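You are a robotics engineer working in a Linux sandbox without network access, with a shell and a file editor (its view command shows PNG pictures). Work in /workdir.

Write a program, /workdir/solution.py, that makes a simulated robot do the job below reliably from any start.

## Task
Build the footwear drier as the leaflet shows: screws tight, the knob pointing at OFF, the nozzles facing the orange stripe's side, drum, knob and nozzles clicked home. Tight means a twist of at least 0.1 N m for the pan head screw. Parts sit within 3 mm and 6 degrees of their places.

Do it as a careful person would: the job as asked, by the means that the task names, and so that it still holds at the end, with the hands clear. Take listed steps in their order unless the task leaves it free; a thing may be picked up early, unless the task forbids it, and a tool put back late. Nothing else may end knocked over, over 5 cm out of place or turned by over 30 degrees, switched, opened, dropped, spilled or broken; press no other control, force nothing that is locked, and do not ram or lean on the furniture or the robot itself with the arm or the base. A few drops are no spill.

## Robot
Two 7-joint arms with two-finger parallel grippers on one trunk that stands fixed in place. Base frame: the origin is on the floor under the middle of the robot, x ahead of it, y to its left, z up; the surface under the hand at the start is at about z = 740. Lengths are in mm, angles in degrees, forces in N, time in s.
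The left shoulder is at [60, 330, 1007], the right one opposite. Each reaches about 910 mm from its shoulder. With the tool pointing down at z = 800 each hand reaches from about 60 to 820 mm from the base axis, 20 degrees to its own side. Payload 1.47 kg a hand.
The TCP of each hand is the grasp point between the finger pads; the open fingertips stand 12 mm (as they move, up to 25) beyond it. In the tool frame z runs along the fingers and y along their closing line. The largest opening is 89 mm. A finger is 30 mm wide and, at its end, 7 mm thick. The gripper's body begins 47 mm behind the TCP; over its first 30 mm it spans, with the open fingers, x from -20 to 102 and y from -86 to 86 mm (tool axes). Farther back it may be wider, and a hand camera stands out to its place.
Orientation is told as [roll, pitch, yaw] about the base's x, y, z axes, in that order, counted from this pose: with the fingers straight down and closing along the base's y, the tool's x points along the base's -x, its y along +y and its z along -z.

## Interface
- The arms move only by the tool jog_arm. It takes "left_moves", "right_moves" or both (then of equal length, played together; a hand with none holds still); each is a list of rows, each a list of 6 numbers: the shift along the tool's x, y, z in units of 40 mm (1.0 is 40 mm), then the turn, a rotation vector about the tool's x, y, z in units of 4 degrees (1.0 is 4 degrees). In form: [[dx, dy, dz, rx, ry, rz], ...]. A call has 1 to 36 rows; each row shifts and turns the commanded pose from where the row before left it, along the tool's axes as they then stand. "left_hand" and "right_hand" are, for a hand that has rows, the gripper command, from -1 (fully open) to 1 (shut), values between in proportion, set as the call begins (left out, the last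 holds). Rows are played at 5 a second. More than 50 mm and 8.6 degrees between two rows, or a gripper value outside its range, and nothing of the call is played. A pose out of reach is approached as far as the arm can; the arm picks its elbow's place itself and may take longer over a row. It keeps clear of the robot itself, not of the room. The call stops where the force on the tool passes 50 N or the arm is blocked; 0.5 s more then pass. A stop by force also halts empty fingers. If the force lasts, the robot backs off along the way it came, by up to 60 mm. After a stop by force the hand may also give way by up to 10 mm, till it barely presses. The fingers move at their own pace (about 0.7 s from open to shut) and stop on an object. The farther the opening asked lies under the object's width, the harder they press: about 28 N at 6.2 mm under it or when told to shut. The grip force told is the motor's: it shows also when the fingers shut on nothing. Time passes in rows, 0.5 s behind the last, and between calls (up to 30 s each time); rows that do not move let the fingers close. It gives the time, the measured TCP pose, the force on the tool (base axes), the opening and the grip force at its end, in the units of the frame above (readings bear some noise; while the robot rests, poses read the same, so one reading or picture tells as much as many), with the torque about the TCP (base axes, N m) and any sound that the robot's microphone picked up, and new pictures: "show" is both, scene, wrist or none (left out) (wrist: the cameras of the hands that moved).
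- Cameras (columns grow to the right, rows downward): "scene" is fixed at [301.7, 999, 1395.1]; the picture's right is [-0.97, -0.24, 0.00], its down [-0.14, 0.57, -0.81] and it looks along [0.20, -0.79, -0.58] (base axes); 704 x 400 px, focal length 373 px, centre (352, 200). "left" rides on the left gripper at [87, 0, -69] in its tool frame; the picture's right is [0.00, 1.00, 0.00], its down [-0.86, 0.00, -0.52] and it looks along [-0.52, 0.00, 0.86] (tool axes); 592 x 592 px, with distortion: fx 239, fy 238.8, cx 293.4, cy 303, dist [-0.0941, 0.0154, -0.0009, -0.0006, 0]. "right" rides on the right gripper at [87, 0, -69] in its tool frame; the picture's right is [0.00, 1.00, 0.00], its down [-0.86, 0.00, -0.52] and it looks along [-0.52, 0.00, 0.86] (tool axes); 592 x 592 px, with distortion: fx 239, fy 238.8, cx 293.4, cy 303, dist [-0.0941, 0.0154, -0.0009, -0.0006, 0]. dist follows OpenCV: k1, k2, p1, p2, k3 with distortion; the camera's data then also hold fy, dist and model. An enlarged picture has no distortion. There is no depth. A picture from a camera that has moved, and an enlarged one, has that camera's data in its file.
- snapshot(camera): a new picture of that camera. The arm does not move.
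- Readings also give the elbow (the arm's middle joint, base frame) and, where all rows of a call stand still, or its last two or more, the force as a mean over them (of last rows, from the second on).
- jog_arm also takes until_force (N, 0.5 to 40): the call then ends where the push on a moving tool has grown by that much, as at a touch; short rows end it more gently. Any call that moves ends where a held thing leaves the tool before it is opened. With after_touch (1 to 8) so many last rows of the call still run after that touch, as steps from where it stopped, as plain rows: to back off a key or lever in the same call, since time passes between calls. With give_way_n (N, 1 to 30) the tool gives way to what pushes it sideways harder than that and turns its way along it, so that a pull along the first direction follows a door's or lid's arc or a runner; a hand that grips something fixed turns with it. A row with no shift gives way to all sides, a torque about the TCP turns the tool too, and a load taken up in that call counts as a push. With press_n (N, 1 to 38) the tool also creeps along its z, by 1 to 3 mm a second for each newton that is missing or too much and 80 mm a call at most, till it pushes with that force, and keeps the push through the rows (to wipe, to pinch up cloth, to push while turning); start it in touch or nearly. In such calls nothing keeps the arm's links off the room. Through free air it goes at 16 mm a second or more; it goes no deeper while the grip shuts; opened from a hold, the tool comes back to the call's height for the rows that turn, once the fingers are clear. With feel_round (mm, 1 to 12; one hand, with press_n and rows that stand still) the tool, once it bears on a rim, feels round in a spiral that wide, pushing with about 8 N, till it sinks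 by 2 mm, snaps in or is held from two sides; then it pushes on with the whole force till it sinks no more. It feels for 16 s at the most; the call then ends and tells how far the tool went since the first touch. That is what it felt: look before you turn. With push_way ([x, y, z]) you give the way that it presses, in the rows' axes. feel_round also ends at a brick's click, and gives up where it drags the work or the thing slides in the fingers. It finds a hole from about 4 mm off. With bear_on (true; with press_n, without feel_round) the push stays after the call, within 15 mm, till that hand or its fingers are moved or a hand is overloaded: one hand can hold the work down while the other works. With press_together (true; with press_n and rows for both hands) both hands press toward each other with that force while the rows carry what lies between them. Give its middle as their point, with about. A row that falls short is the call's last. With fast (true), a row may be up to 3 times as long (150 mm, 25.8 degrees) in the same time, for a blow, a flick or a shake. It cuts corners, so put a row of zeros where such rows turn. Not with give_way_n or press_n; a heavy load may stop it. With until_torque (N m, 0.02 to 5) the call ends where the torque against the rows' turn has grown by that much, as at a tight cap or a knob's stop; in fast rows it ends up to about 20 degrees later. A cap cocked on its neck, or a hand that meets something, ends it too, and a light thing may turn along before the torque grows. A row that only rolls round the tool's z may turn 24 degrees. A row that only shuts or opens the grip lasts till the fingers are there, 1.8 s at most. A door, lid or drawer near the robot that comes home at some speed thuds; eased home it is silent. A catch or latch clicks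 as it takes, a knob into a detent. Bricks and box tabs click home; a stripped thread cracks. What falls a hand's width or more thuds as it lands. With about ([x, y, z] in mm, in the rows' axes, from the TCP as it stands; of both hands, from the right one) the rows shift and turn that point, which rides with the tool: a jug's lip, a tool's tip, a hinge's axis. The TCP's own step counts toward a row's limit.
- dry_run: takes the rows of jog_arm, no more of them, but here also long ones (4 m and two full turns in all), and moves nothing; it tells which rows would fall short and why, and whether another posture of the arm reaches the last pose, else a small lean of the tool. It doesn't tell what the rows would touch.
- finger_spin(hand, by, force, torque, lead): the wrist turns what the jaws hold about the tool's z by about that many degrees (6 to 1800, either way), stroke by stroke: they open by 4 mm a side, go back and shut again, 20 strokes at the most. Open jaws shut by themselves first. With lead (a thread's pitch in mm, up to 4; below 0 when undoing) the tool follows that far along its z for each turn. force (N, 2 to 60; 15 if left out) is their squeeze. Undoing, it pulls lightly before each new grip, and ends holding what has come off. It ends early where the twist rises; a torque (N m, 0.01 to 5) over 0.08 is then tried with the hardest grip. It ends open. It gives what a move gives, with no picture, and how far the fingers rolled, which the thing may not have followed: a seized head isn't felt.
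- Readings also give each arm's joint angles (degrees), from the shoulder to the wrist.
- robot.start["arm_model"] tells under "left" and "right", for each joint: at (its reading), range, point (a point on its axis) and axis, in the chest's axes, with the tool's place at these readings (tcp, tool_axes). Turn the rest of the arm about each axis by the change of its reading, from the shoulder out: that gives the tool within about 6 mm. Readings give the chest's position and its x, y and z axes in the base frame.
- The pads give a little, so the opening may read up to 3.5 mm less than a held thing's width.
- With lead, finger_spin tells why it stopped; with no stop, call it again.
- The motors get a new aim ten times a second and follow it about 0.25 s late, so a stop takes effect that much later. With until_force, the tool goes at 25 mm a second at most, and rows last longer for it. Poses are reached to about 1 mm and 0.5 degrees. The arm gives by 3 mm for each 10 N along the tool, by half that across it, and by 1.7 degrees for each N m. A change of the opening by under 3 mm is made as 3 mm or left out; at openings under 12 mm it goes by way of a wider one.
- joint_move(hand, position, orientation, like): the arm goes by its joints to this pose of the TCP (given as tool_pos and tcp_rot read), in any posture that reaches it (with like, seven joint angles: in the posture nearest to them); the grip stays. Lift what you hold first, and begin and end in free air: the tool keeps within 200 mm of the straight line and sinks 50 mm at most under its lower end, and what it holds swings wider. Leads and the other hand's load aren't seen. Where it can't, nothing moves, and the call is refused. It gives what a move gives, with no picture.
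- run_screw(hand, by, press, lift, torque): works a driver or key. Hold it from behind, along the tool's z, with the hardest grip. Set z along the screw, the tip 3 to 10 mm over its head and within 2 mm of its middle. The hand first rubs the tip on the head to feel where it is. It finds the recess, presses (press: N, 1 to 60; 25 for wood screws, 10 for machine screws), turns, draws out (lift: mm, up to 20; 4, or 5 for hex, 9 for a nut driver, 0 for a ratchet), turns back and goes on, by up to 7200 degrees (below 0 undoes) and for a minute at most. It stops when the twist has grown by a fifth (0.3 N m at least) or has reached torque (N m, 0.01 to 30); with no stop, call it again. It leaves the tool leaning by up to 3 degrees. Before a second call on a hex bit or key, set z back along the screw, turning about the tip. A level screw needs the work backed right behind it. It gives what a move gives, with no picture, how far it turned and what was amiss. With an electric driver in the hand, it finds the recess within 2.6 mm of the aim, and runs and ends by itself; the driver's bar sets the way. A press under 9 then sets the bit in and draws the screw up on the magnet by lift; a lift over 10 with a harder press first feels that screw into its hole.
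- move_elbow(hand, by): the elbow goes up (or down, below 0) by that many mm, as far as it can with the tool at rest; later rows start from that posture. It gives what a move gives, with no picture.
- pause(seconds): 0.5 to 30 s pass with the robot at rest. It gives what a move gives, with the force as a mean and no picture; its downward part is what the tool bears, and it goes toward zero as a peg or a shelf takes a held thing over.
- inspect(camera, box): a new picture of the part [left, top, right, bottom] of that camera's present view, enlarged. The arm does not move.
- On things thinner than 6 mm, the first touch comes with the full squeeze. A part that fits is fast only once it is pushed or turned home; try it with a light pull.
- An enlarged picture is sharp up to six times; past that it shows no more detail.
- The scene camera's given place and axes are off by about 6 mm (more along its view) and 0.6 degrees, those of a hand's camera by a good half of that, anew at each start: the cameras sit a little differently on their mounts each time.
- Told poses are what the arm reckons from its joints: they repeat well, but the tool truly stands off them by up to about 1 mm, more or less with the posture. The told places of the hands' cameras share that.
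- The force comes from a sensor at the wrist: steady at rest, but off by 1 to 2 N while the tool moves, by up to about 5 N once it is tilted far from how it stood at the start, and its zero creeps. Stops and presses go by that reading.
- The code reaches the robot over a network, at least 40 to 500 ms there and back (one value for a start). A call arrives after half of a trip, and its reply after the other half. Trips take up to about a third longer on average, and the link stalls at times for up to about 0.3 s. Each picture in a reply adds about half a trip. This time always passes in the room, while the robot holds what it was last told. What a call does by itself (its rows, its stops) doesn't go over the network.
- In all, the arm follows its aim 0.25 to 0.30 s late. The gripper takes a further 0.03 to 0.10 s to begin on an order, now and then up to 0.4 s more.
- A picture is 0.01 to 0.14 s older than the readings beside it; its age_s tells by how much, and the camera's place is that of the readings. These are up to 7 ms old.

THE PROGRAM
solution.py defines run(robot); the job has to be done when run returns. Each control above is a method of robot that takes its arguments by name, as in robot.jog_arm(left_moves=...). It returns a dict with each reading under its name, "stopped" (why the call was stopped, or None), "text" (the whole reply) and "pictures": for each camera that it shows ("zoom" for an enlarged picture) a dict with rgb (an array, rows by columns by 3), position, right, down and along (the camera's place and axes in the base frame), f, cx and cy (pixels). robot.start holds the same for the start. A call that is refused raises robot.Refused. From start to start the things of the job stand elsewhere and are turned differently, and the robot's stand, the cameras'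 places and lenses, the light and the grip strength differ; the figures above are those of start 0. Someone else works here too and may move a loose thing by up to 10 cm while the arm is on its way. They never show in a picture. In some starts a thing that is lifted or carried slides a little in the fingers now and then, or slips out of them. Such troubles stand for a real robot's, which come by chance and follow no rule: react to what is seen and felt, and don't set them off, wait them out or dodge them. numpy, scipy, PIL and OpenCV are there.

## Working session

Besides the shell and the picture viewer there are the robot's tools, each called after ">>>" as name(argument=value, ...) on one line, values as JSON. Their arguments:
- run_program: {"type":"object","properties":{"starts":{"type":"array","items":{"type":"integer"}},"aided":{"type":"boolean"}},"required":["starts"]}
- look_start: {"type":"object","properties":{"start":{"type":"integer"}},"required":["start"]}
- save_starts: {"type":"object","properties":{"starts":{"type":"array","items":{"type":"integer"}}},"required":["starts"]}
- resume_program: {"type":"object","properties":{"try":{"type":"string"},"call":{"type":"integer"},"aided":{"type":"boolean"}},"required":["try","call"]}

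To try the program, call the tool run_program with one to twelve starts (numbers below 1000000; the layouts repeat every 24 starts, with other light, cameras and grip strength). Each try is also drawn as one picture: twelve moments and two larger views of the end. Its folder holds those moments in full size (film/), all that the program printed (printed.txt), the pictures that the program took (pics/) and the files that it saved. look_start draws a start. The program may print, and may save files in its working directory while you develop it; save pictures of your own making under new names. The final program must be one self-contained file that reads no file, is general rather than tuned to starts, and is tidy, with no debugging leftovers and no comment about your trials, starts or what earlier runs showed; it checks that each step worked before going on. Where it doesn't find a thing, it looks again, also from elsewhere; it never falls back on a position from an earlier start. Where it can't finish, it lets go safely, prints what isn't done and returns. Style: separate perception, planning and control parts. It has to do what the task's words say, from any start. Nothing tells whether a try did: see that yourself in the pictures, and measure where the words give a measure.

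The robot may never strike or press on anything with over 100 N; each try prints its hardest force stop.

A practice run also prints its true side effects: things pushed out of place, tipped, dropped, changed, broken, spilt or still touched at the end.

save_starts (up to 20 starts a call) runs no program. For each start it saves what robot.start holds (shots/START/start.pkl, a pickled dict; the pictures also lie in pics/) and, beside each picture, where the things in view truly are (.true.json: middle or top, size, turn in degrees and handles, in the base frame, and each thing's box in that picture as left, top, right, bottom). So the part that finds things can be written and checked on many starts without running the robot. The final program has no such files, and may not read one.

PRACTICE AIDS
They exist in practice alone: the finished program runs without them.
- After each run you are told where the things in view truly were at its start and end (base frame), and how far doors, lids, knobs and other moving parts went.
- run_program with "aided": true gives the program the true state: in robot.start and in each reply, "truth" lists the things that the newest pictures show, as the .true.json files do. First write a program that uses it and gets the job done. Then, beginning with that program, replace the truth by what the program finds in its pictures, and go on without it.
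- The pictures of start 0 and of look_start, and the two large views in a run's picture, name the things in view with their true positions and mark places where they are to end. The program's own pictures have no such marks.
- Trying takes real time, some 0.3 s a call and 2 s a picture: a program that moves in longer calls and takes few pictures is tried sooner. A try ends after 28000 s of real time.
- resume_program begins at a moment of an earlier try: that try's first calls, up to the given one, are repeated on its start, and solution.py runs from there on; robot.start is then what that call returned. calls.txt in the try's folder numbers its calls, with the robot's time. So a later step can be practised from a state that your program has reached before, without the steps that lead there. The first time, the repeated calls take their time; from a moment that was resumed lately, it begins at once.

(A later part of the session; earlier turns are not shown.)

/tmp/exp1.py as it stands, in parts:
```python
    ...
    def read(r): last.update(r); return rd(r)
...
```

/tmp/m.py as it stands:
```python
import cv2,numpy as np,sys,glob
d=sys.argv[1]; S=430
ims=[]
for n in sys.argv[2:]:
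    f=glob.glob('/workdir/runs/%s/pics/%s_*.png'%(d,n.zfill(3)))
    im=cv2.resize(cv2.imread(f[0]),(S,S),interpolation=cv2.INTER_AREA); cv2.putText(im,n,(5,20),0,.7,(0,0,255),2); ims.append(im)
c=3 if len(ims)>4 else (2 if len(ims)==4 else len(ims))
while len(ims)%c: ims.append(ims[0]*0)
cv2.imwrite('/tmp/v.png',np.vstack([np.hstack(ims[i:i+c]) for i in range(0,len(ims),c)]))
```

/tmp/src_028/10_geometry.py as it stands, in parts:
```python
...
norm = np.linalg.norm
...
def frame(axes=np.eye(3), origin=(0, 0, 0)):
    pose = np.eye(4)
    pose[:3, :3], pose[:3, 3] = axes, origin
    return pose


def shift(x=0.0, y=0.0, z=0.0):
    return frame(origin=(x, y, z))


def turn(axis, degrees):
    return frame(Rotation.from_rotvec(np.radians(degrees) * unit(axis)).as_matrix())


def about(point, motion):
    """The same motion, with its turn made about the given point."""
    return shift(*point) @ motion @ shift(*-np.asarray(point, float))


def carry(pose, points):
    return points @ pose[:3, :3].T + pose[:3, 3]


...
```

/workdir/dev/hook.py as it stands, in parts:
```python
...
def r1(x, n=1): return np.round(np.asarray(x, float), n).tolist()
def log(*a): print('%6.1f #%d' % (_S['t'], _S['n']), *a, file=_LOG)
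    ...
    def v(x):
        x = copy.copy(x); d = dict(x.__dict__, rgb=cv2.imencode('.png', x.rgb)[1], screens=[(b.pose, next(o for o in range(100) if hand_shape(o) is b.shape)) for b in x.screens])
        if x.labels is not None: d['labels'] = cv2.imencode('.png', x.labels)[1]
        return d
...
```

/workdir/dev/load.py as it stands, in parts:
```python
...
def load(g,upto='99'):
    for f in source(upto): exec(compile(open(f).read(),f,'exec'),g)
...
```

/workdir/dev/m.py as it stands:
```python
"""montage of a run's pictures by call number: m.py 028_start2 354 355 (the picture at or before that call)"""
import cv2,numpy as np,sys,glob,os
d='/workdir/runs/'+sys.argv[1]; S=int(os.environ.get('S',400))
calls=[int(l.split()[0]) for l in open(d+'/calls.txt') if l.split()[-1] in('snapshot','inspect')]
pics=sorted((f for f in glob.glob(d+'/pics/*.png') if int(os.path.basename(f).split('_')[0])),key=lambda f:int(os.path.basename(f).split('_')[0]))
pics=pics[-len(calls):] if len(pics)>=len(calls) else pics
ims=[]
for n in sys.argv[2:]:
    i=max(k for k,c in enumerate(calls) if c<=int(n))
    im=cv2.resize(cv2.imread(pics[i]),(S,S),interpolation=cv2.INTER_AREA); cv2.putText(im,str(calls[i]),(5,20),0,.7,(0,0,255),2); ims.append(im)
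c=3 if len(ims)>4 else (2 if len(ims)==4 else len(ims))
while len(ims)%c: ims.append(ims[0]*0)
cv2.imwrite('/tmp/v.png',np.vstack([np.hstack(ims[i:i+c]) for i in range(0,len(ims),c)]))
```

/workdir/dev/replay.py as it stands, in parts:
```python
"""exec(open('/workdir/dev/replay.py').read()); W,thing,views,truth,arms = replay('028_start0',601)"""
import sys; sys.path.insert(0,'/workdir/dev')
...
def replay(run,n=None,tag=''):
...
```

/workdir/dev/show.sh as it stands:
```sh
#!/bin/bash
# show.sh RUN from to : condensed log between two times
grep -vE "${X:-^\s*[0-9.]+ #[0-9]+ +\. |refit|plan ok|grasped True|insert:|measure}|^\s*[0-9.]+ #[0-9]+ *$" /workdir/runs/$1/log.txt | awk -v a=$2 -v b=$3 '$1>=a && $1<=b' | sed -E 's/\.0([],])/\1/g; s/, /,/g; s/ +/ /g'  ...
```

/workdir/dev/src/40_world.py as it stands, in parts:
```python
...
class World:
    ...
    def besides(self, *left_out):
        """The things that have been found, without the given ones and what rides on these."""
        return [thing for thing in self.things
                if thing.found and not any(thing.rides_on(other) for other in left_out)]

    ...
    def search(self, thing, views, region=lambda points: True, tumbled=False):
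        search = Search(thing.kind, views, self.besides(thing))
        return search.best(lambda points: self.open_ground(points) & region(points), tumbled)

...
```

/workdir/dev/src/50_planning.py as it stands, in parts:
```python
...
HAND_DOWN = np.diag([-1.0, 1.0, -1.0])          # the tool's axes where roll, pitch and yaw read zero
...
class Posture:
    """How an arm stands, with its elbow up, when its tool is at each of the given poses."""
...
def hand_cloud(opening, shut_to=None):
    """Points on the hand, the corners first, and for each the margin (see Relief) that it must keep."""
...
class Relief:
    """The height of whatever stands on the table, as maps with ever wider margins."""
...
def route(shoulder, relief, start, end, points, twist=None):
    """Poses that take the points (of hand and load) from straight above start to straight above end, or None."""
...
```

```bash
cd /workdir; cat > dev/fk.py <<'E'
import ast,re
def model(n,side): return pickle.load(open('/workdir/shots/%d/start.pkl'%n,'rb'))['arm_model'][side]
def fk(m,q,chest=(0,0,1007.1)):
    T=shift(*chest); pts=[]; axes=[]
    for p,a,q0,qi in zip(m['point'],m['axis'],m['at'],q):
        pts.append(carry(T,np.array(p,float))); axes.append(T[:3,:3]@a); T=T@about(p,turn(a,qi-q0))
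    return np.array(pts),np.array(axes),T@frame(np.array(m['tool_axes']).T,m['tcp'])
def calls(run):
    out={}
    for l in open('/workdir/runs/%s/calls.log'%run):
        g=re.findall(r'\[[-0-9., e]+\]',l.split('} ',1)[1]); w=l.split()
        if len(g)>=5: out[int(w[0])]=dict(t=float(w[1]),name=w[2],side=w[3],pos=np.array(eval(g[0])),rot=eval(g[1]),F=eval(g[2]),q=np.array(eval(g[3])),elbow=np.array(eval(g[4])))
    return out
def tool(c): return frame(Rotation.from_euler("xyz", c['rot'], degrees=True).as_matrix() @ HAND_DOWN, c['pos'])
E
cat > /tmp/a.py <<'E'
exec(open('/workdir/dev/replay.py').read()); exec(open('/workdir/dev/fk.py').read())
m=model(8,'left'); C=calls('031_start8')
W,thing,views,truth,arms=replay('031_start8',415,'locate')
top=np.array([466.6,496.2,945])
for n in (410,411,420,421):
    p,a,T=fk(m,C[n]['q']); P=Posture(arms[0].shoulder,tool(C[n])[None])
    print(n,'elbow',r1(p[3],0),r1(P.elbow[0],0),'j5',r1(p[4],0),'wrist',r1(p[5],0),r1(P.wrist[0],0),'j7',r1(p[6],0),'tcp',r1(T[:3,3],0))
for s in np.linspace(0,1,8):
    p,a,T=fk(m,C[420]['q']*(1-s)+C[421]['q']*s); w=p[5]; f=a[4]*np.sign(a[4]@(w-p[3]))
    pts=w-np.outer(np.arange(0,300,10),f); d=norm(pts-top,axis=1); print(round(s,2),r1(T[:3,3],0),r1(w,0),'min',d.min().round(),'at',10*d.argmin())
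E
python /tmp/a.py; python - <<'E'
import cv2,numpy as np
a=[cv2.imread('/workdir/runs/031_start8/film/'+f) for f in sorted(__import__('os').listdir('/workdir/runs/031_start8/film'))]
print(sorted(__import__('os').listdir('/workdir/runs/031_start8/film')),a[0].shape)
E
```

```text
410 elbow [281.0, 382.0, 1199.0] [284.0, 364.0, 1201.0] j5 [611.0, 418.0, 1084.0] wrist [611.0, 418.0, 1084.0] [611.0, 413.0, 1084.0] j7 [686.0, 424.0, 987.0] tcp [686.0, 424.0, 837.0]
411 elbow [258.0, 511.0, 1136.0] [292.0, 450.0, 1151.0] j5 [569.0, 602.0, 1001.0] wrist [569.0, 602.0, 1001.0] [578.0, 598.0, 1011.0] j7 [651.0, 559.0, 919.0] tcp [684.0, 438.0, 838.0]
420 elbow [272.0, 517.0, 1102.0] [307.0, 455.0, 1117.0] j5 [571.0, 596.0, 936.0] wrist [571.0, 596.0, 936.0] [580.0, 592.0, 945.0] j7 [650.0, 556.0, 850.0] tcp [685.0, 436.0, 767.0]
421 elbow [230.0, 305.0, 1250.0] [229.0, 332.0, 1252.0] j5 [529.0, 326.0, 1068.0] wrist [529.0, 326.0, 1068.0] [528.0, 337.0, 1067.0] j7 [629.0, 338.0, 997.0] tcp [672.0, 335.0, 853.0]
0.0 [685.0, 436.0, 767.0] [571.0, 596.0, 936.0] min 109.0 at 90
0.14 [677.0, 405.0, 747.0] [583.0, 541.0, 946.0] min 89.0 at 90
0.29 [670.0, 386.0, 739.0] [588.0, 492.0, 960.0] min 96.0 at 80
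0.43 [666.0, 374.0, 743.0] [586.0, 448.0, 977.0] min 120.0 at 60
0.57 [666.0, 365.0, 759.0] [578.0, 410.0, 998.0] min 147.0 at 30
0.71 [668.0, 357.0, 784.0] [566.0, 377.0, 1021.0] min 173.0 at 10
0.86 [671.0, 347.0, 817.0] [549.0, 349.0, 1045.0] min 196.0 at 0
1.0 [672.0, 335.0, 853.0] [529.0, 326.0, 1068.0] min 220.0 at 0
['00_0s.png', '01_48s.png', '02_106s.png', '03_177s.png', '04_249s.png', '05_390s.png', '06_534s.png', '07_776s.png', '08_913s.png', '09_1127s.png', '10_1326s.png', '11_1584s.png'] (400, 640, 3)
```

```bash
cd /workdir; cat > /tmp/a.py <<'E'
exec(open('/workdir/dev/replay.py').read()); exec(open('/workdir/dev/fk.py').read())
m=model(8,'left'); C=calls('031_start8')
for n,tag in ((404,'held'),(415,'locate'),(428,'held')):
    W,thing,views,truth,arms=replay('031_start8',n,tag); print(n,[(t['name'][-6:],r1(t['centre'],0)) for t in truth if 'screw' in t['name'] or 'knob' in t['name'] or 'jig' in t['name']])
W,thing,views,truth,arms=replay('031_start8',415,'locate')
top=np.array([466.6,496.2,945]); rel=Relief(W.besides(thing))
for a,b in ((410,411),(420,423)):
  ps=route(arms[0].shoulder,rel,tool(C[a]),tool(C[b]),hand_cloud(11)[0][::3]); P=Posture(arms[0].shoulder,ps)
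  for i in range(0,min(len(ps),24),3):
    pts=P.wrist[i]+np.outer(np.linspace(0,1,20),P.elbow[i]-P.wrist[i]); print(i,r1(ps[i][:3,3],0),r1(P.wrist[i],0),norm(pts-top,axis=1).min().round())
E
python /tmp/a.py; S=500 python dev/m.py 031_start8 393 403 414 427
```

```text
404 [(' screw', [458.0, 439.0, 756.0]), (' screw', [689.0, 417.0, 814.0]), ('r knob', [392.0, 343.0, 748.0]), (' screw', [458.0, 439.0, 756.0]), (' screw', [689.0, 417.0, 814.0]), ('r knob', [392.0, 343.0, 748.0])]
415 [(' screw', [458.0, 439.0, 756.0]), (' screw', [689.0, 416.0, 744.0]), ('r knob', [392.0, 343.0, 748.0]), (' screw', [458.0, 439.0, 756.0]), (' screw', [689.0, 416.0, 744.0]), ('r knob', [392.0, 343.0, 748.0])]
428 [(' screw', [424.0, 359.0, 756.0]), (' screw', [651.0, 220.0, 829.0]), ('r knob', [382.0, 307.0, 748.0]), (' screw', [424.0, 359.0, 756.0]), (' screw', [651.0, 220.0, 829.0]), ('r knob', [382.0, 307.0, 748.0])]
0 [686.0, 425.0, 837.0] [611.0, 413.0, 1084.0] 203.0
3 [685.0, 428.0, 837.0] [600.0, 458.0, 1079.0] 181.0
6 [685.0, 431.0, 837.0] [592.0, 505.0, 1067.0] 161.0
9 [684.0, 435.0, 838.0] [585.0, 553.0, 1045.0] 142.0
12 [684.0, 438.0, 838.0] [578.0, 598.0, 1011.0] 125.0
0 [684.0, 437.0, 787.0] [579.0, 593.0, 964.0] 92.0
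3 [683.0, 423.0, 790.0] [558.0, 544.0, 981.0] 87.0
6 [681.0, 409.0, 791.0] [544.0, 494.0, 993.0] 87.0
9 [679.0, 396.0, 798.0] [536.0, 444.0, 1007.0] 106.0
12 [677.0, 382.0, 796.0] [532.0, 397.0, 1009.0] 135.0
15 [676.0, 368.0, 803.0] [525.0, 359.0, 1013.0] 164.0
18 [674.0, 354.0, 837.0] [513.0, 350.0, 1039.0] 180.0
21 [672.0, 341.0, 848.0] [522.0, 341.0, 1058.0] 200.0
```

View /tmp/v.png

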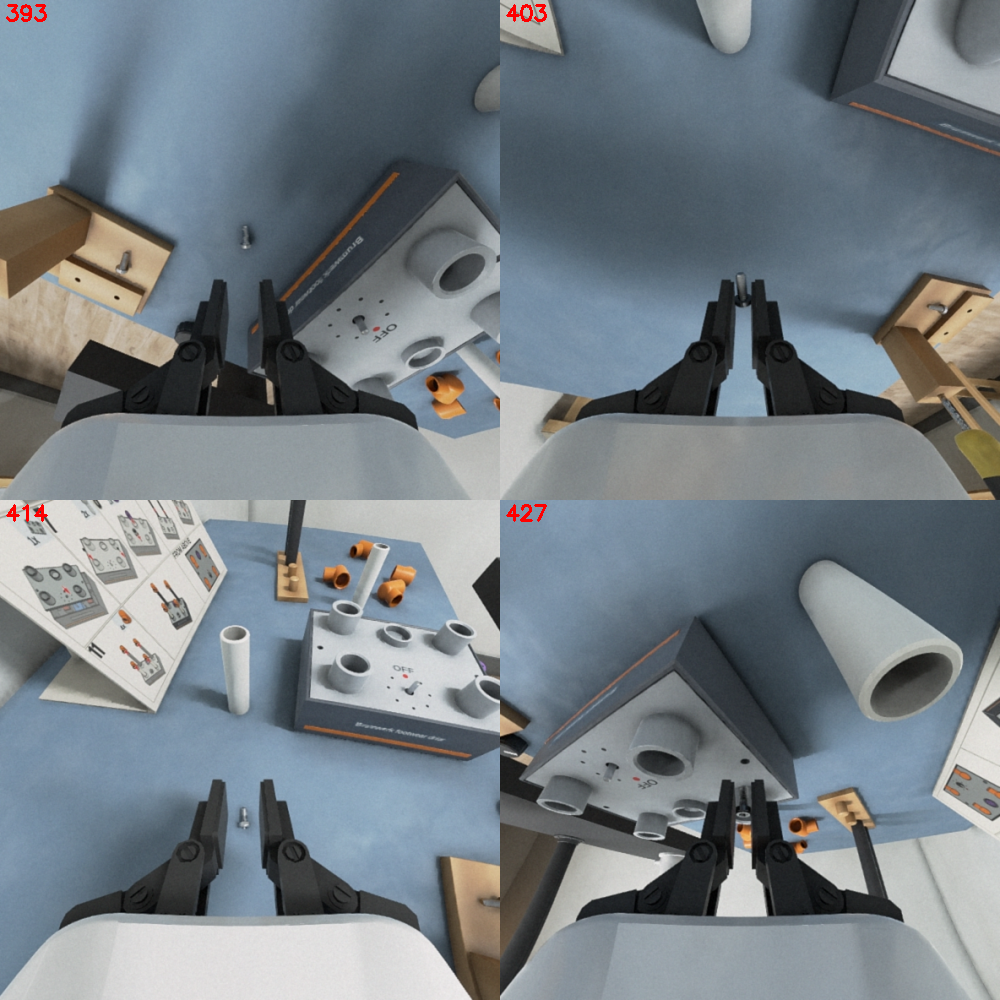

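```bash
cd /workdir; cat > dev/c.sh <<'E'
#!/bin/bash
# c.sh RUN from to : condensed calls
awk -v a=$2 -v b=$3 '$1>=a && $1<=b' /workdir/runs/$1/calls.log | sed -E "s/'(left|right)_moves'/n/; s/(left|right)_hand/h/; s/'//g; s/, /,/g; s/(\.[0-9])[0-9]+/\1/g; s/None//g; s/\[\"(left|right) joints allow.*//; s/stopped in row/STOP/; s/jog_arm //; s/ +/ /g" | awk '{ if (ENVIRON["J"]!="1") sub(/\[[-0-9.]+,[-0-9.]+,[-0-9.]+,[-0-9.]+,[-0-9.]+,[-0-9.]+,[-0-9.]+\] \[[-0-9.,]+\]/,""); print }' | cut -c1-${W:-150}
E
chmod +x dev/c.sh; N=6 dev/show.sh 031_start2 2020 2062; dev/c.sh 031_start2 836 843; echo; X='refit|plan ok' N=12 dev/show.sh 031_start1 1785 1827; echo; X='refit|plan ok' N=30 W=150 dev/show.sh 031_start11 1440 1580
```

```text
2033.8 #832 STEP 18 install long pipe cpu 185 rss 300
2033.8 #832 GRASP long pipe l c1.5 w26 lean 33/33 tw 37/-81 [671,-131,893]->[527,393,940] FINAL
2043.3 #837 locate long pipe 0.65 at [672,-132,830] d[-1.1,0.1,0.1,0,-0,-0] ERR[-1.5,0.2,0.3] tilt 0/0 
2061.1 #844 STRAY long pipe is [561,355,903] tilt 40 yaw -114.0 believed [527,393,923] held
2061.1 #845 held long pipe [0.33,0.31] d[1.8,-0.4,-0.1,-0.5,1,-0] ERR[-32.2,37.2,20.3] tilt 0/40 
838 2045.9 l {n: 1} [670.3,-130.5,952.3] [-0.1,33.8,161.1] [0.4,0.3,0.6] 34.3  
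839 2049.2 l {n: 12,until_force: 8} [670.6,-130.9,892.2] [-0.1,33.8,161.1] [0.6,-0.1,0.9] 34.3  
840 2050.5 l {n: 1,h: 1.0} [670.6,-130.9,892.3] [-0.1,33.8,161.1] [0.4,0.0,0.9] 25.7  
841 2058.2 l {n: 34} [526.0,393.4,1036.2] [0.0,33.7,150.2] [0.4,0.1,0.4] 25.9  
842 2059.7 l {n: 2} [526.1,393.2,985.1] [0.0,33.6,150.2] [0.3,-0.3,0.3] 25.9  
843 2061.1 pause l {seconds: 0.5} [526.1,393.1,985.4] [0.0,33.6,150.2] [0.5,0.0,0.5] 25.9  []

1785.4 #741 locate short pipe 0.55 at [706,60,753] d[-1.3,1.7,0,-3.1,0,-0] ERR[-1.9,-2.7,-28] tilt 90/51 
1791.6 #743 . r jog_ until=8 [706.6,47.9,776.8] F [1.1,0.5,0.6] o 34.7 
1792.9 #744 grasped True o 24.9 
1806.0 #749 STRAY short pipe is [603,146,891] tilt 141 yaw -103.0 believed [631,145,894] held
1806.0 #750 held short pipe [0.18,0.18] d[-0,-0.4,0.1,-0.3,0,-0] ERR[27.7,-0.9,3.1] tilt 0/141 
1806.0 #750 insert: tool z at place 861.3 entry 24.0 loose 0.0 idle 0.9
1815.0 #752 . r jog_ until=4 [608.2,148.4,860.3] F [0.8,1.9,0.9] o 24.9 
1818.3 #753 . r jog_ press=6.93 [607.5,147.8,846.9] F [-0.5,1.5,5.7] o 24.9 
1821.1 #754 . r jog_ press=2.43 [607.2,147.5,846.3] F [0.3,1.5,3] o 24.9 
1826.7 #759 STRAY short pipe is [557,148,781] tilt 130 yaw -103.0 believed [631,147,849] seated
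1826.7 #760 measure short pipe [0.64,0.69,0.4] d[-0.7,-0.8,1.6,0.4,0.6,-0] ERR[73,-1.7,69.4] tilt 0/130 
1826.7 #760 STEP 21 snap_on nozzle cpu 82 rss 338

1460.5 #691 . l run_ by=3.6e+03 [564.8,302.3,979.5] F [0.4,0.1,-1.6] o 31.5 the bit has found no recess 71.0
1464.5 #696 held screwdriver [0.41,0.43] d[0.1,-0.1,-0.4,-0,0.3,-0] 
1464.5 #696 measure screw [0.7,0.75,0.71] d[-2.1,0.8,2.3,2.3,-0.7,0] ERR[-1.8,1.2,-1.2] tilt 2/0 
1464.5 #696 driven fast False sunk 4.1 
1474.5 #702 held screwdriver [0.34,0.43] d[0.7,-2.1,-4.1,-1.8,-0.4,0] 
1474.5 #702 insert: tool z at place 936.2 entry 73.0 loose 0.0 idle -1.6
1481.5 #704 . l jog_ until=4 [449.7,604.2,1003.6] F [0.4,0.3,-0.5] o 31.5 TOUCH 
1484.8 #705 . l jog_ press=6 [450.9,603.8,1003.5] F [0.8,0.4,5.6] o 31.5 
1488.8 #706 . l jog_ press=14 [452,604.5,1003.5] F [1.6,0.9,13.4] o 31.2 
1491.8 #707 . l jog_ press=1.5 [450.5,603.5,1003.3] F [0.6,0.4,0] o 31.2 
1491.8 #707 TROUBLE the screwdriver sticks above its seat
1498.5 #713 held screwdriver [0.43,0.43] d[0.4,0.7,-0.4,-0.2,-0.3,-0] 
1498.5 #713 insert: tool z at place 936.5 entry 73.0 loose 0.0 idle -1.7
1505.5 #715 . l jog_ until=4 [449.1,602.8,1003.1] F [0,-0.1,-0.6] o 31.2 TOUCH 
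1508.8 #716 . l jog_ press=6 [450.5,603.1,1002.8] F [0.4,0.8,5.2] o 30.8 
1512.8 #717 . l jog_ press=14 [450.4,605,1002.7] F [0.6,1.2,13] o 30.8 
1515.8 #718 . l jog_ press=1.5 [449,602.9,996.8] F [-0.4,0.1,2.1] o 30.8 
1515.8 #718 TROUBLE the screwdriver sticks above its seat
1524.7 #725 held screwdriver [0.44,0.45] d[0.6,-0,-0.1,0,-0.4,-0] 
1524.7 #725 insert: tool z at place 936.6 entry 73.0 loose 0.0 idle -1.7
1534.3 #727 . l jog_ until=4 [450.4,603.5,979.8] F [0.3,0.1,-1.7] o 30.8 
1541.3 #728 . l jog_ until=4 [450.7,602.1,935] F [-0.1,0.1,-1.3] o 30.8 
1544.6 #729 . l jog_ press=6 [452,601.9,929.5] F [0.7,0,6.2] o 30.8 
1547.6 #730 . l jog_ press=1.5 [450.9,601.1,929.4] F [0.2,0.4,-0.5] o 30.8 
1553.9 #736 measure screwdriver [0.4,0.3] d[4.4,-0.7,1.5,0.3,0,-0] 
1565.8 #742 measure screwdriver [0.66,0.29] d[5.1,-1.1,-3.7,-0,-0.1,-0] 
1577.2 #747 measure screwdriver [0.56,0.33] d[-0.8,1.1,0.4,-0.1,-0.4,0] 
1577.2 #747 TROUBLE the screwdriver is not in its seat
1577.2 #747 CHECK case
```

```bash
cd /workdir; python dev/m.py 031_start2 844 854; cp /tmp/v.png /tmp/v1.png; python dev/m.py 031_start11 695 701 702 735 741 747; python - <<'E'
import cv2,numpy as np
a=cv2.imread('/tmp/v1.png'); b=cv2.imread('/tmp/v.png'); a=np.hstack([a,np.zeros((400,400,3),np.uint8)]); cv2.imwrite('/tmp/v.png',np.vstack([a,b]))
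E
X='refit|plan ok|insert' N=14 W=150 dev/show.sh 031_start11 1219 1461
```

```text
1219.0 #622 measure screw [0.73,0.75,0.77] d[-0.3,-0.3,-0.5,1,1.4,0] ERR[-0.7,-0.3,0.6] tilt 1/0 
1219.0 #622 STEP 12 tighten screw cpu 75 rss 316
1219.0 #622 GRASP screwdriver l c0.0 w32 lean 0/0 tw -6/0 [449,603,932]->[563,302,995] FINAL
1236.7 #630 . l jog_ until=8 [447.4,600.6,931.4] F [0.2,0,-0.1] o 45.2 
1238.6 #631 grasped True o 33.2 
1246.2 #636 held screwdriver [0.68,0.67] d[-1.2,0.2,0.4,0.4,0.6,0] 
1246.2 #636 measure screw [0.72,0.77,0.74] d[-1.4,0.3,-2.5,2,-0,0] ERR[-1.7,0.2,-1.9] tilt 1/0 
1285.0 #639 . l run_ by=3.6e+03 [564.3,313.4,982.8] F [0.2,-0.1,-1.2] o 33.2 the bit has found no recess 111.0
1289.2 #644 held screwdriver [0.57,0.52] d[0.6,0.7,-0.2,0,0.8,-0] 
1289.2 #644 measure screw [0.71,0.73,0.53] d[2,0,-0.1,-0.3,-0.2,-0] ERR[1.4,0.3,-0.8] tilt 0/0 
1289.2 #644 driven fast False sunk 0.4 
1303.0 #650 held screwdriver [0.66,0.67] d[0.5,0.2,-0,-0.2,-0.3,-0] 
1312.8 #652 . l jog_ until=4 [450.2,603.5,973.8] F [0.4,-0.3,-1.2] o 33.2 
1320.0 #653 . l jog_ until=4 [451.1,603.6,931.7] F [0.2,-0.2,-0.2] o 33.2 TOUCH 
```

View /tmp/v.png

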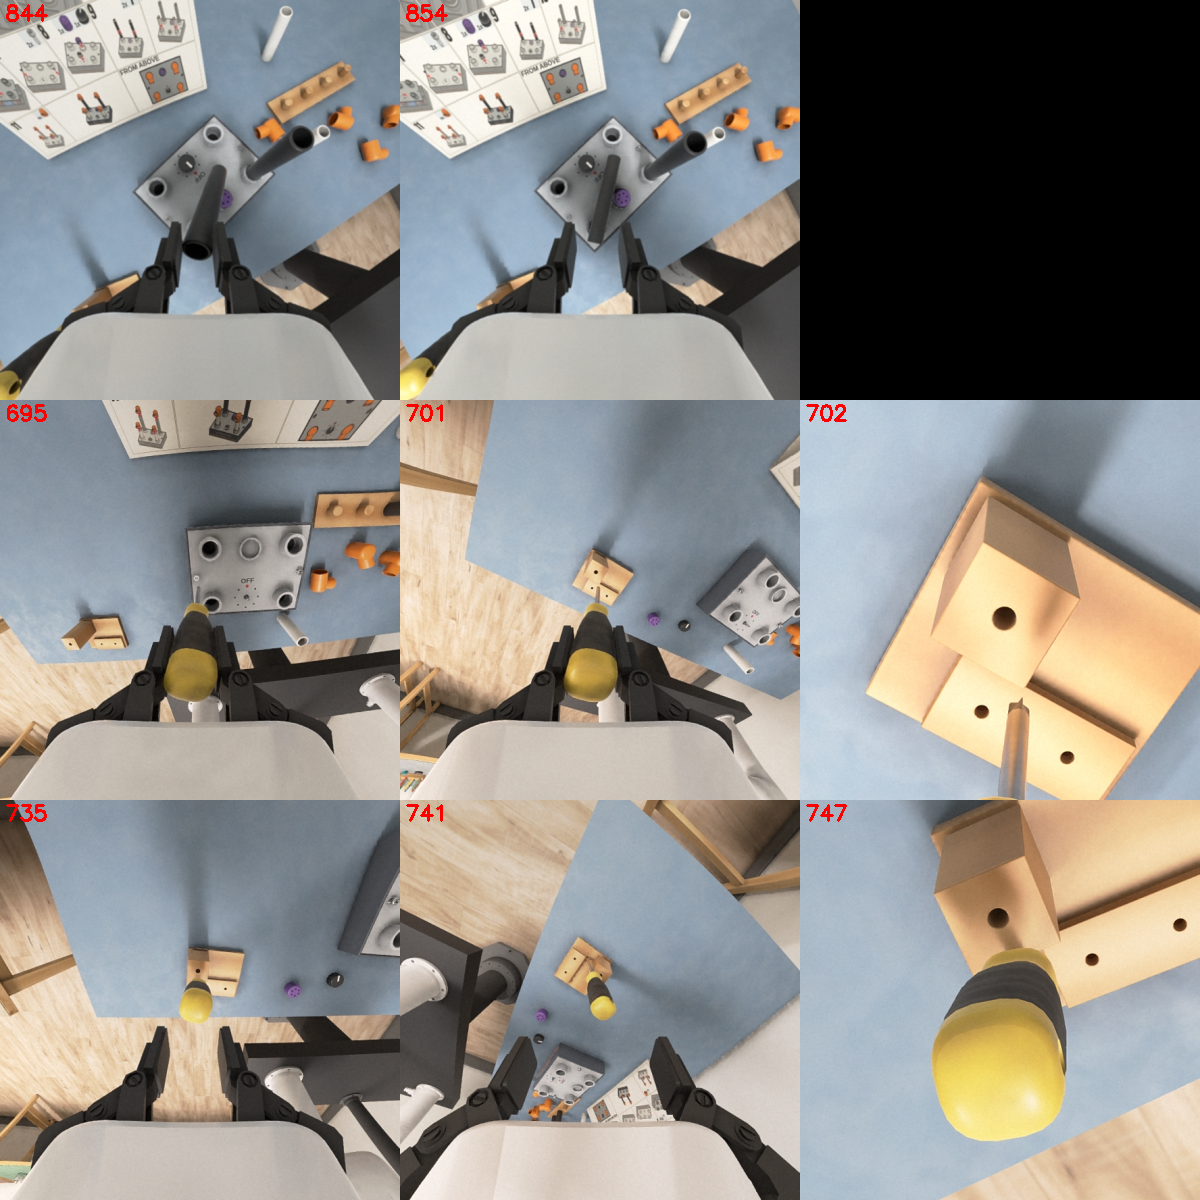

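```bash
cd /workdir; for s in 1 2 3 4 5 7 9 11; do echo "== $s"; grep -E "run_ by|driven|held screwdriver|GRASP screwdriver" runs/031_start$s/log.txt | head -22 | sed -E 's/ +/ /g; s/, /,/g; s/^ ?[0-9.]+ #[0-9]+//; s/\. l run_ by=3.6e\+03//; s/F \[[^]]*\]//; s/held screwdriver/H/; s/GRASP screwdriver.*->/G/; s/the twist has grown[^0-9]*/GROWN /; s/the force on the tool passed.*\) /FORCE /; s/the bit has found no recess/NOREC/; s/ d\[[-0-9.]+,[-0-9.]+,[-0-9.]+,/ r[/; s/,-?0.0\]/]/; s/driven fast//; s/FINAL//' | tr -d '\n' | cut -c1-900; echo; done; grep -h "run_screw" runs/031_start3/calls.log | head -3 | cut -c230-700
```

```text
== 1
 G[687.0,310.0,995.0]  H [0.65,0.64] r[0.1,0.3]   [691.1,309.0,976.3]  o 33.3 the force on the tool passed its limit at 50 N (the readings are from after the stop); the 61.0 H [0.65,0.68] r[-0.2,0.1]   False sunk 5.7  H [0.69,0.68] r[0.2,1.1]   [701.4,309.1,980.6]  o 33.3 NOREC 91.0 H [0.66,0.67] r[0.3,-0.1]   False sunk 0.9  H [0.66,0.68] r[0.1,0.0]   [695.9,305.5,981.3]  o 33.3 NOREC 30.0 H [0.63,0.66] r[-0.2,-0.0]   False sunk 0.6  H [0.66,0.69] r[0.1,0.2]   [681.2,311.6,989.4]  o 33.3 201.0  [684.1,310.3,986.6]  o 33.3 1090.0  [684.4,308.6,977.7]  o 33.3 GROWN 701.0 H [0.68,0.67] r[0.1,0.3]   True sunk 4.3  H [0.71,0.72] r[-0.0,0.1]  G[679.0,119.0,994.0]  H [0.64,0.64] r[0.1,0.6] 

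== 2
 G[621.0,244.0,994.0]  H [0.58,0.58] r[-0.1,0.3]   [616.5,247.1,987.2]  o 34.0 634.0  [622.1,245.1,983.0]  o 33.5 NOREC 908.0 H [0.45,0.6] r[0.6,4.0]   False sunk 0.0  H [0.7,0.7] r[0.0,0.1]  G[620.0,246.0,993.0]  H [0.64,0.65] r[0.3,-0.1]   [618.5,246.7,986.3]  o 33.5 534.0  [621.8,244.0,978.2]  o 33.5 GROWN 152.0 H [0.65,0.67] r[0.0,2.0]   True sunk 4.9  H [0.69,0.69] r[0.1,0.1]  G[571.0,432.0,993.0]  H [0.68,0.68] r[-0.2,0.0]   [566.8,429.7,989.9]  o 33.5 524.0  [567.0,430.4,987.3]  o 33.2 970.0  [566.0,430.0,980.3]  o 33.2 GROWN 639.0 H [0.54,0.54] r[-0.0,-0.9]   False sunk 1.6  H [0.51,0.5] r[0.2,1.0] 

== 3
 G[558.0,269.0,995.0]  H [0.7,0.72] r[0.0,-0.5]   [555.3,266.6,988.6]  o 30.1 492.0  [555.4,268.1,985.8]  o 30.1 914.0  [555.9,269.0,979.0]  o 29.7 GROWN 803.0 H [0.65,0.64] r[0.4,1.1]   True sunk 4.4  H [0.66,0.68] r[0.1,1.2]   [543.7,76.4,988.7]  o 29.7 453.0  [542.2,78.4,985.7]  o 29.7 912.0  [542.1,75.5,978.8]  o 29.7 GROWN 849.0 H [0.72,0.73] r[-0.3,2.6]   False sunk 5.1  H [0.71,0.71] r[0.0,0.2]  G[544.0,81.0,995.0]  H [0.7,0.72] r[0.3,0.2]  H [0.72,0.72] r[0.1,0.1]  G[542.0,64.0,995.0]  H [0.71,0.71] r[0.3,0.4]   [542.3,63.5,978.3]  o 29.7 GROWN 3.0 H [0.67,0.74] r[0.2,1.2]   True sunk 4.7 

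== 4
 G[620.0,366.0,993.0]  H [0.65,0.65] r[0.3,0.2]   [617.6,364.4,986.8]  o 34.0 909.0  [617.9,365.0,984.4]  o 34.0 1090.0  [617.5,363.8,978.4]  o 34.0 GROWN 205.0 H [0.59,0.59] r[0.1,0.5]   True sunk 4.0  H [0.65,0.64] r[0.1,0.2]   [613.7,174.6,985.9]  o 34.0 948.0  [613.5,173.8,983.7]  o 34.0 1091.0  [614.2,173.2,978.0]  o 34.0 GROWN 155.0 H [0.67,0.67] r[-0.1,1.0]   True sunk 4.5  H [0.68,0.69] r[0.0,0.1] 

== 5
 G[605.0,375.0,994.0]  H [0.68,0.67] r[0.0,0.2]   [601.4,373.9,988.1]  o 33.8 544.0  [601.7,374.6,985.1]  o 33.8 971.0  [603.8,375.1,984.0]  o 33.8 970.0  [603.3,375.6,977.8]  o 33.8 GROWN 371.0 H [0.43,0.47] r[0.7,-0.5]   True sunk 4.6  H [0.39,0.64] r[0.2,4.9]   [605.5,175.4,976.5]  o 33.4 the bit has left its recess 362.0 H [0.61,0.61] r[-0.6,2.3]   False sunk 5.6  H [0.68,0.68] r[-0.1,0.1]  G[605.0,183.0,993.0]  H [0.63,0.63] r[0.5,0.0]   [600.3,183.9,987.2]  o 33.4 564.0  [601.0,184.6,984.5]  o 33.4 970.0  [604.8,183.5,978.5]  o 33.4 the force on the tool passed its limit at 50 N (the readings are from after the stop); the 541.0 H [0.46,0.55] r[0.0,2.3]   False sunk 5.2  H [0.69,0.7] r[0.1,1.5]  G[604.0,182.0,993.0] 

== 7
 G[621.0,452.0,994.0]  H [0.69,0.68] r[0.3,0.3]   [617.7,451.5,986.2]  o 33.1 898.0  [619.2,451.0,980.5]  o 31.9 the force on the tool passed its limit at 50 N (the readings are from after the stop); the 867.0 H [0.62,0.62] r[0.1,0.2]   False sunk 3.4  H [0.65,0.68] r[-0.1,0.6]   [619.1,451.4,978.9]  o 31.7 GROWN 494.0 H [0.6,0.67] r[-0.0,1.6]   True sunk 5.1  H [0.7,0.7] r[-0.0,0.1]  G[616.0,260.0,994.0]  H [0.64,0.67] r[-0.0,0.6]   [614.0,259.7,987.5]  o 30.5 594.0  [613.4,260.0,988.8]  o 30.0 575.0  [613.9,259.2,991.7]  o 29.5 638.0  [615.4,256.7,982.4]  o 29.5 GROWN 485.0 H [0.53,0.73] r[0.1,2.5]   False sunk 4.4  H [0.72,0.72] r[0.1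,0.1]  G[617.0,265.0,994.0]  H [0.7,0.7] r[-0.2,0.5] 

== 9
 G[608.0,113.0,995.0]  H [0.65,0.67] r[0.2,0.5]   [607.8,114.1,986.4]  o 33.3 937.0  [607.0,113.6,982.7]  o 33.3 1090.0  [607.8,113.3,977.9]  o 33.3 GROWN 563.0 H [0.47,0.58] r[0.3,1.6]   True sunk 6.0  H [0.63,0.62] r[0.0,-0.6]  G[568.0,301.0,994.0]  H [0.61,0.61] r[0.3,0.6]   [566.4,301.3,985.2]  o 32.6 898.0  [566.6,300.2,983.7]  o 31.8 913.0  [567.6,301.5,978.0]  o 31.8 GROWN 415.0 H [0.59,0.65] r[0.2,1.1]   True sunk 5.2  H [0.67,0.67] r[0.0,0.1] 

== 11
 G[563.0,302.0,995.0]  H [0.68,0.67] r[0.4,0.6]   [564.3,313.4,982.8]  o 33.2 NOREC 111.0 H [0.57,0.52] r[0.0,0.8]   False sunk 0.4  H [0.66,0.67] r[-0.2,-0.3]  G[564.0,302.0,994.0]  H [0.69,0.67] r[0.1,0.6]   [559.3,307.5,983.9]  o 32.5 the bit has left its recess 50.0 H [0.6,0.61] r[-0.0,0.6]   False sunk 0.0  H [0.64,0.63] r[-0.1,0.4]   [564.8,302.3,979.5]  o 31.5 NOREC 71.0 H [0.41,0.43] r[-0.0,0.3]   False sunk 4.1  H [0.34,0.43] r[-1.8,-0.4]  H [0.43,0.43] r[-0.2,-0.3]  H [0.44,0.45] r[0.0,-0.4]  G[458.0,601.0,933.0]  H [0.53,0.54] r[-0.1,-0.3]  G[563.0,303.0,995.0]  G[444.0,601.0,944.0] 

e []
[]
as grown None []
```

```bash
cd /workdir; cat > /tmp/a.py <<'E'
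import re,glob,collections,numpy as np
H=collections.defaultdict(list);M=collections.defaultdict(list);L=collections.defaultdict(list)
for f in sorted(glob.glob('runs/031_start*/log.txt')):
    for l in open(f):
        m=re.search(r'(held|measure|locate) ([a-z ]+?) (\[[^]]*\]|[0-9.]+) .*d(\[[^]]*\]) ?(?:ERR(\[[^]]*\]) tilt (\d+)/(\d+))?',l)
        if not m: continue
        s=eval(m[3]); s=s if m[1]=='locate' else (max(s) if m[1]=='held' else s[-1]); e=np.linalg.norm(eval(m[5])) if m[5] else 0; d=np.array(eval(m[4]))
        if m[1]=='held' and (e>3.2 or abs(d[:3]).max()>2.5 or abs(d[3:]).max()>3) and 'driver' not in l: print(f[9:17],l.split('#')[1].strip()[:110].replace(', ',','))
        if e<4: {'held':H,'measure':M,'locate':L}[m[1]][m[2]].append(s)
for name,D in (('held',H),('measure',M),('locate',L)):
    print(name,'; '.join('%s %s'%(k,np.percentile(v,[0,5,50]).round(2).tolist()) for k,v in D.items()).replace(', ','/').replace('0.','.'))
E
python /tmp/a.py; for s in 2 6 7 11; do grep -B3 "slipped" runs/031_start$s/log.txt | grep -E "slipped" | while read t n r; do n=${n#\#}; echo "-- $s $r"; dev/c.sh 031_start$s $((n-1)) $n | cut -c1-90; done; done
```

```text
start1/l 750   held short pipe [0.18,0.18] d[-0.0,-0.4,0.1,-0.3,0.0,-0.0] ERR[27.7,-0.9,3.1] tilt 0/141
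start1/l 1389   held nozzle [0.41,0.48] d[-0.2,-1.3,-1.5,-0.2,-9.8,0.1]
start2/l 239   held heater [0.66,0.74] d[1.5,-0.8,-0.8,-0.1,3.4,0.0] ERR[2.2,-1.8,0.1] tilt 3/0
start2/l 397   held plate [0.34,0.76] d[-0.0,0.3,-6.9,2.8,-0.0,0.4] ERR[-0.3,0.2,-0.0] tilt 2/3 yaw+0
start2/l 845   held long pipe [0.33,0.31] d[1.8,-0.4,-0.1,-0.5,1.0,-0.0] ERR[-32.2,37.2,20.3] tilt 0/40
start3/l 295   held heater [0.76,0.83] d[-0.2,-0.1,-2.7,-0.1,2.9,-0.1] ERR[0.1,-2.0,-3.1] tilt 2/0
start7/l 180   held motor [0.48,0.61] d[-0.8,0.1,1.8,0.4,-13.2,0.0] ERR[3.2,-0.1,2.4] tilt 13/0
start7/l 185   held motor [0.58,0.58] d[0.0,0.0,-0.0,-0.1,-0.1,0.0] ERR[1.2,3.3,2.6] tilt 0/13
start7/l 1067   held nozzle [0.79,0.84] d[0.5,-0.0,0.6,0.2,-1.2,-0.3] ERR[-20.1,-340.6,-81.2] tilt 91/0 yaw+22
start7/l 1090   held nozzle [0.77,0.8] d[-0.1,0.3,0.1,-0.2,-0.2,0.5] ERR[-23.9,-336.8,-72.5] tilt 0/0 yaw-44
start7/l 1210   held nozzle [0.73,0.74] d[0.0,-0.6,0.4,-0.0,-1.0,-0.1] ERR[-11.5,-173.1,-82.0] tilt 90/0 yaw+22
start7/l 1231   held nozzle [0.77,0.78] d[-0.2,0.0,-0.5,-0.6,-0.3,0.2] ERR[-15.9,-169.7,-73.6] tilt 0/0 yaw-14
start7/l 1352   held nozzle [0.79,0.79] d[-0.2,0.1,-0.1,-0.5,-0.3,0.3] ERR[-158.2,33.0,77.9] tilt 0/92 yaw+90
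start7/l 1372   held nozzle [0.69,0.79] d[0.8,-0.2,1.4,-0.5,0.1,0.0] ERR[-1.0,139.8,37.6] tilt 0/0 yaw+0
start9/l 689   held long pipe [0.72,0.78] d[2.7,-0.1,2.1,1.0,1.1,0.0] ERR[0.5,-0.1,2.4] tilt 1/0
start9/l 995   held nozzle [0.75,0.81] d[-0.1,-0.2,0.0,0.0,-0.4,0.7] ERR[-37.1,-413.1,-73.7] tilt 0/0 yaw-27
held drum [.83/.84/.86]; motor [.78/.78/.79]; heater [.74/.74/.77]; filter [.63/.65/.73]; timer [.7/.71/.74]; plate [.74/.75/.8]; screw [.63/.68/.78]; screwdriver [.43/.51/.68]; pod [.78/.78/.8]; knob [.71/.71/.76]; long pipe [.66/.68/.77]; short pipe [.66/.66/.75]; nozzle [.34/.44/.8]
measure motor [.75/.75/.76]; drum [.79/.8/.86]; heater [.64/.68/.79]; filter [.67/.75/.81]; timer [.71/.71/.75]; plate [.57/.58/.7]; screw [.0/.0/.69]; screwdriver [.25/.31/.61]; pod [.0/.0/.7]; knob [.59/.64/.7]; long pipe [.68/.75/.81]; short pipe [.67/.7/.78]; nozzle [.2/.27/.76]
locate screw [.52/.57/.67]; heater [.65/.73/.78]; drum [.66/.69/.8]; motor [.6/.69/.76]; filter [.65/.68/.74]; timer [.43/.45/.68]; plate [.61/.65/.72]; pod [.74/.74/.77]; knob [.7/.7/.74]; long pipe [.51/.51/.6]; short pipe [.63/.64/.78]; nozzle [.3/.5/.66]; screwdriver [.0/.14/.39]; case [.53/.55/.66]
-- 2 TROUBLE the heater slipped out of the fingers
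181 354.3 l {n: 1,h: 1.0} [493.2,78.7,782.0] [0.0,11.4,148.9] [-0.1,0.4,0.2] 50.0  
182 356.0 l {n: 16} [496.3,84.4,898.6] [0.0,10.9,147.9] [-0.5,0.0,-0.6] 0.0  STOP 5 (left 
-- 6 TROUBLE the motor slipped out of the fingers
175 325.3 l {n: 1,h: 1.0} [501.1,780.9,776.7] [0.0,-0.2,-135.0] [0.1,0.5,0.3] 36.1  
176 326.6 l {n: 22} [501.6,772.4,858.9] [0.0,0.1,-135.9] [0.2,0.2,0.1] 0.0  STOP 4 (left h
-- 6 TROUBLE the motor slipped out of the fingers
206 379.2 l {n: 1} [523.1,189.1,806.4] [0.1,0.6,168.1] [0.2,0.2,0.0] 34.8  
207 379.7 l {n: 16,until_force: 4} [522.7,189.1,806.3] [0.1,0.6,168.1] [0.2,0.3,0.3] 0.0  
-- 7 TROUBLE the motor slipped out of the fingers
146 257.9 l {n: 1,h: 1.0} [488.3,207.1,774.6] [0.0,-0.2,165.2] [-0.3,-0.5,0.1] 36.0  
147 259.5 l {n: 13} [520.3,241.6,857.3] [0.2,0.0,168.3] [-0.3,-0.1,-0.6] 0.0  STOP 6 (left
-- 7 TROUBLE the short pipe slipped out of the fingers
798 1599.3 l {n: 1,h: 1.0} [544.7,-59.1,823.6] [-0.2,0.1,142.0] [-0.5,-0.5,0.2] 25.7  
799 1602.7 l {n: 25} [554.9,182.2,909.3] [0.2,0.1,-159.9] [-0.7,-0.4,0.0] 0.0  STOP 14 (le
-- 7 TROUBLE the short pipe slipped out of the fingers
888 1742.4 r {n: 1,h: 1.0} [578.3,121.8,774.4] [-4.1,-33.7,-38.5] [-0.7,-0.7,-1.8] 25.7  
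889 1743.9 r {n: 23} [565.2,118.5,836.0] [-3.5,-27.0,-45.2] [-0.5,-0.5,-1.8] 0.0  STOP 5 (
-- 7 TROUBLE the nozzle slipped out of the fingers
1106 2116.0 l {n: 1,h: 1.0} [539.6,-73.0,777.5] [-0.1,-0.2,135.5] [-0.5,-0.4,-0.2] 32.9  
1107 2119.4 l {n: 29} [551.5,152.7,906.4] [-0.1,0.1,156.0] [-0.7,-0.4,-0.5] 0.0  STOP 15 (
-- 7 TROUBLE the nozzle slipped out of the fingers
1246 2338.7 l {n: 1,h: 1.0} [549.7,97.6,777.6] [0.0,0.1,165.9] [-0.9,-0.5,-0.2] 32.9  
1247 2341.6 l {n: 23} [553.6,187.7,958.6] [0.2,-0.2,170.1] [-0.7,-0.7,-0.5] 0.0  STOP 11 (
-- 11 TROUBLE the screwdriver slipped out of the fingers
1486 2990.3 l {n: 1,h: 1.0} [457.4,595.7,931.1] [-0.5,1.2,-96.6] [0.9,0.1,-0.3] 33.6  
1487 2994.9 l {n: 21} [542.8,360.1,998.9] [-0.3,0.1,-165.8] [1.1,0.4,-0.8] 0.0  STOP 18 (l
-- 11 TROUBLE the pod slipped out of the fingers
1926 4290.1 l {n: 1,h: 1.0} [388.5,397.6,778.5] [0.3,0.1,-137.2] [0.3,0.2,-0.6] 29.3  
1927 4292.6 l {n: 16} [469.9,325.2,874.8] [-0.3,0.0,-159.9] [0.4,0.7,-0.9] 0.0  STOP 8 (le
-- 11 TROUBLE the nozzle slipped out of the fingers
2134 4703.2 l {n: 1,h: 1.0} [574.0,-48.6,777.3] [0.0,0.1,-155.5] [0.2,0.5,-0.4] 32.9  
2135 4705.1 l {n: 15} [559.2,-8.7,825.5] [0.2,0.1,-161.3] [0.5,0.5,-0.4] 0.0  STOP 4 (left
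-- 11 TROUBLE the nozzle slipped out of the fingers
2177 4772.2 l {n: 1,h: 1.0} [565.5,-24.8,778.3] [0.0,0.1,-162.6] [0.2,0.6,-0.5] 32.9  
2178 4774.4 l {n: 15} [548.5,20.6,849.0] [0.1,0.2,-167.7] [0.4,0.7,-1.1] 0.0  STOP 6 (left
```

```bash
cd /workdir; J=1 W=200 dev/c.sh 031_start4 245 250 | cut -c1-160;  J=1 dev/c.sh 031_start4 674 677; N=3 dev/show.sh 031_start4 445 470; grep -h "EXAMINE nozzle" runs/031_start7/log.txt runs/031_start11/log.txt | sed -n '1,2p;$p'; grep "locate nozzle" runs/031_start7/log.txt | tail -2 | cut -c1-80; grep "locate nozzle" runs/031_start11/log.txt | tail -2 | cut -c1-80; grep -m2 "locate pod" runs/031_start2/log.txt | cut -c1-140
```

```text
247 459.6 l {n: 1} [617.4,325.7,860.3] [0.2,0.0,-91.9] [0.4,-0.6,-0.4] 59.2 [143.4,-29.8,-137.2,104.1,-24.2,55.4,104.5] [225.1,408.0,1242.0] 
248 466.1 l {n: 27,h: -0.4} [408.7,-121.2,854.1] [0.0,0.3,145.4] [0.1,-0.4,-0.2] 64.0 [175.4,-71.2,-91.9,96.5,-71.8,85.9,56.4] [341.0,300.0,1100.0] [left hand o
249 467.1 l {n: 1,h: -0.4} [409.0,-120.8,853.5] [-0.2,0.3,145.4] [0.1,-0.5,-0.1] 64.0 [175.4,-71.1,-92.1,96.5,-71.7,85.9,56.4] [341.0,300.0,1100.0] [left hand o
250 468.2 l {n: 1,h: -0.4} [409.0,-120.9,853.5] [-0.1,0.3,145.4] [0.2,-0.5,-0.1] 64.0 [175.4,-71.1,-92.1,96.5,-71.7,85.9,56.4] [341.0,300.0,1100.0] [left hand o
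674 1478.0 l {n: 1} [563.1,268.7,899.6] [-0.5,-0.8,179.9] [0.4,0.4,-0.9] 0.0 [141.8,-17.2,-131.1,113.4,-15.8,57.0,18.3] [177.9,373.2,1277.0] 
675 1483.5 l {n: 20,h: 0.1} [729.1,-77.0,962.2] [0.1,32.0,147.5] [0.5,-0.3,-1.0] 36.0 [175.1,-75.2,-90.8,62.3,-90.6,67.3,27.6] [346.9,302.0,1081.0] [l
676 1484.5 l {n: 1,h: 0.1} [728.7,-77.5,962.5] [0.1,32.0,147.4] [0.6,-0.4,-1.0] 36.0 [175.1,-75.1,-90.9,62.4,-90.6,67.3,27.6] [346.9,302.0,1081.0] [le
677 1485.6 l {n: 1,h: 0.1} [728.7,-77.5,962.5] [0.1,32.0,147.4] [0.5,-0.3,-1.0] 36.0 [175.1,-75.1,-90.9,62.4,-90.6,67.3,27.6] [346.9,302.0,1081.0] [le
 457.2 #246 STEP 5 install heater cpu 44 rss 345
 457.2 #246 GRASP heater l c0.9 w50 lean 0/0 tw 15/-78 [403,-132,784]->[615,210,792] FINAL
 468.2 #250 TROUBLE the left arm fell 12 mm short: out of reach
2175.5 #1154 EXAMINE nozzle [545.0, 156.0, 764.0]
2371.8 #1274 EXAMINE nozzle [546.0, 189.0, 764.0]
6048.8 #2788 EXAMINE nozzle [509.0, 23.0, 756.0]
2885.6 #1625   locate nozzle 0.84 at [691.0, 55.0, 756.0] d[-0.1, -0.3, 0.0, 0.0
2889.6 #1630   locate nozzle 0.84 at [677.0, 11.0, 756.0] d[-0.2, -0.1, 0.0, 0.0
6048.8 #2788   locate nozzle 0.54 at [533.0, -6.0, 775.0] d[0.6, -0.5, 1.2, -0.3
6064.6 #2794   locate nozzle 0.78 at [508.0, 23.0, 756.0] d[-0.1, -0.0, 0.0, -0.
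 152.8 #70   locate pod 0.80 at [510.0, 755.0, 751.0] d[0.9, -1.7, 0.4, -20.2, -178.9, -0.0] ERR[-0.0, -1.0, -0.2] tilt 179/0 
1773.7 #710   locate pod 0.75 at [509.0, 756.0, 751.0] d[-0.7, 0.7, -0.2, -0.0, 0.0, 0.0] ERR[-0.7, -0.3, -0.4] tilt 179/0 
```

```bash
cd /workdir; python dev/m.py 031_start7 1624 1625; cp /tmp/v.png /tmp/v1.png; python dev/m.py 031_start11 2787 2794; cp /tmp/v.png /tmp/v2.png; python dev/m.py 031_start2 70 195; cp /tmp/v.png /tmp/v3.png;  python dev/m.py 031_start1 1032 197; python - <<'E'
import cv2,numpy as np
a=[cv2.imread('/tmp/v%s.png'%k) for k in ('1','2','3','')]
cv2.imwrite('/tmp/v.png',cv2.resize(np.vstack([np.hstack(a[:2]),np.hstack(a[2:])]),None,fx=.85,fy=.85,interpolation=cv2.INTER_AREA))
E
for s in 1 2 3 4 5 6 7 8 9 11; do python - <<E
exec(open('/workdir/dev/load.py').read()) if 0 else None
import numpy as np,pickle
exec(open('/workdir/dev/fk.py').read())
C=calls('031_start$s'); q=np.array([c['q'] for c in C.values()]); print($s,'flipped share %.2f'%(abs(q[:,0])>110).mean(),'max',abs(q).max(0).round(),end='\n')
E
done
```

```text
1 flipped share 0.16 max [174.  87. 164. 161.  80. 112. 156.]
2 flipped share 0.19 max [176.  70. 172. 154.  82. 114. 161.]
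3 flipped share 0.00 max [ 63.  66.  53. 152.  71. 100. 169.]
4 flipped share 0.52 max [176.  79. 164. 153.  91.  99. 141.]
5 flipped share 0.00 max [108.  83.  78. 152.  68. 111. 146.]
6 flipped share 0.24 max [175.  67. 170. 153.  61. 101. 111.]
7 flipped share 0.00 max [110.  84.  79. 152.  94. 112. 146.]
8 flipped share 0.16 max [173.  68. 170. 152.  55. 109. 138.]
9 flipped share 0.00 max [ 74.  82.  76. 152.  90. 100. 147.]
11 flipped share 0.14 max [175.  68. 172. 158.  76. 114. 168.]
```

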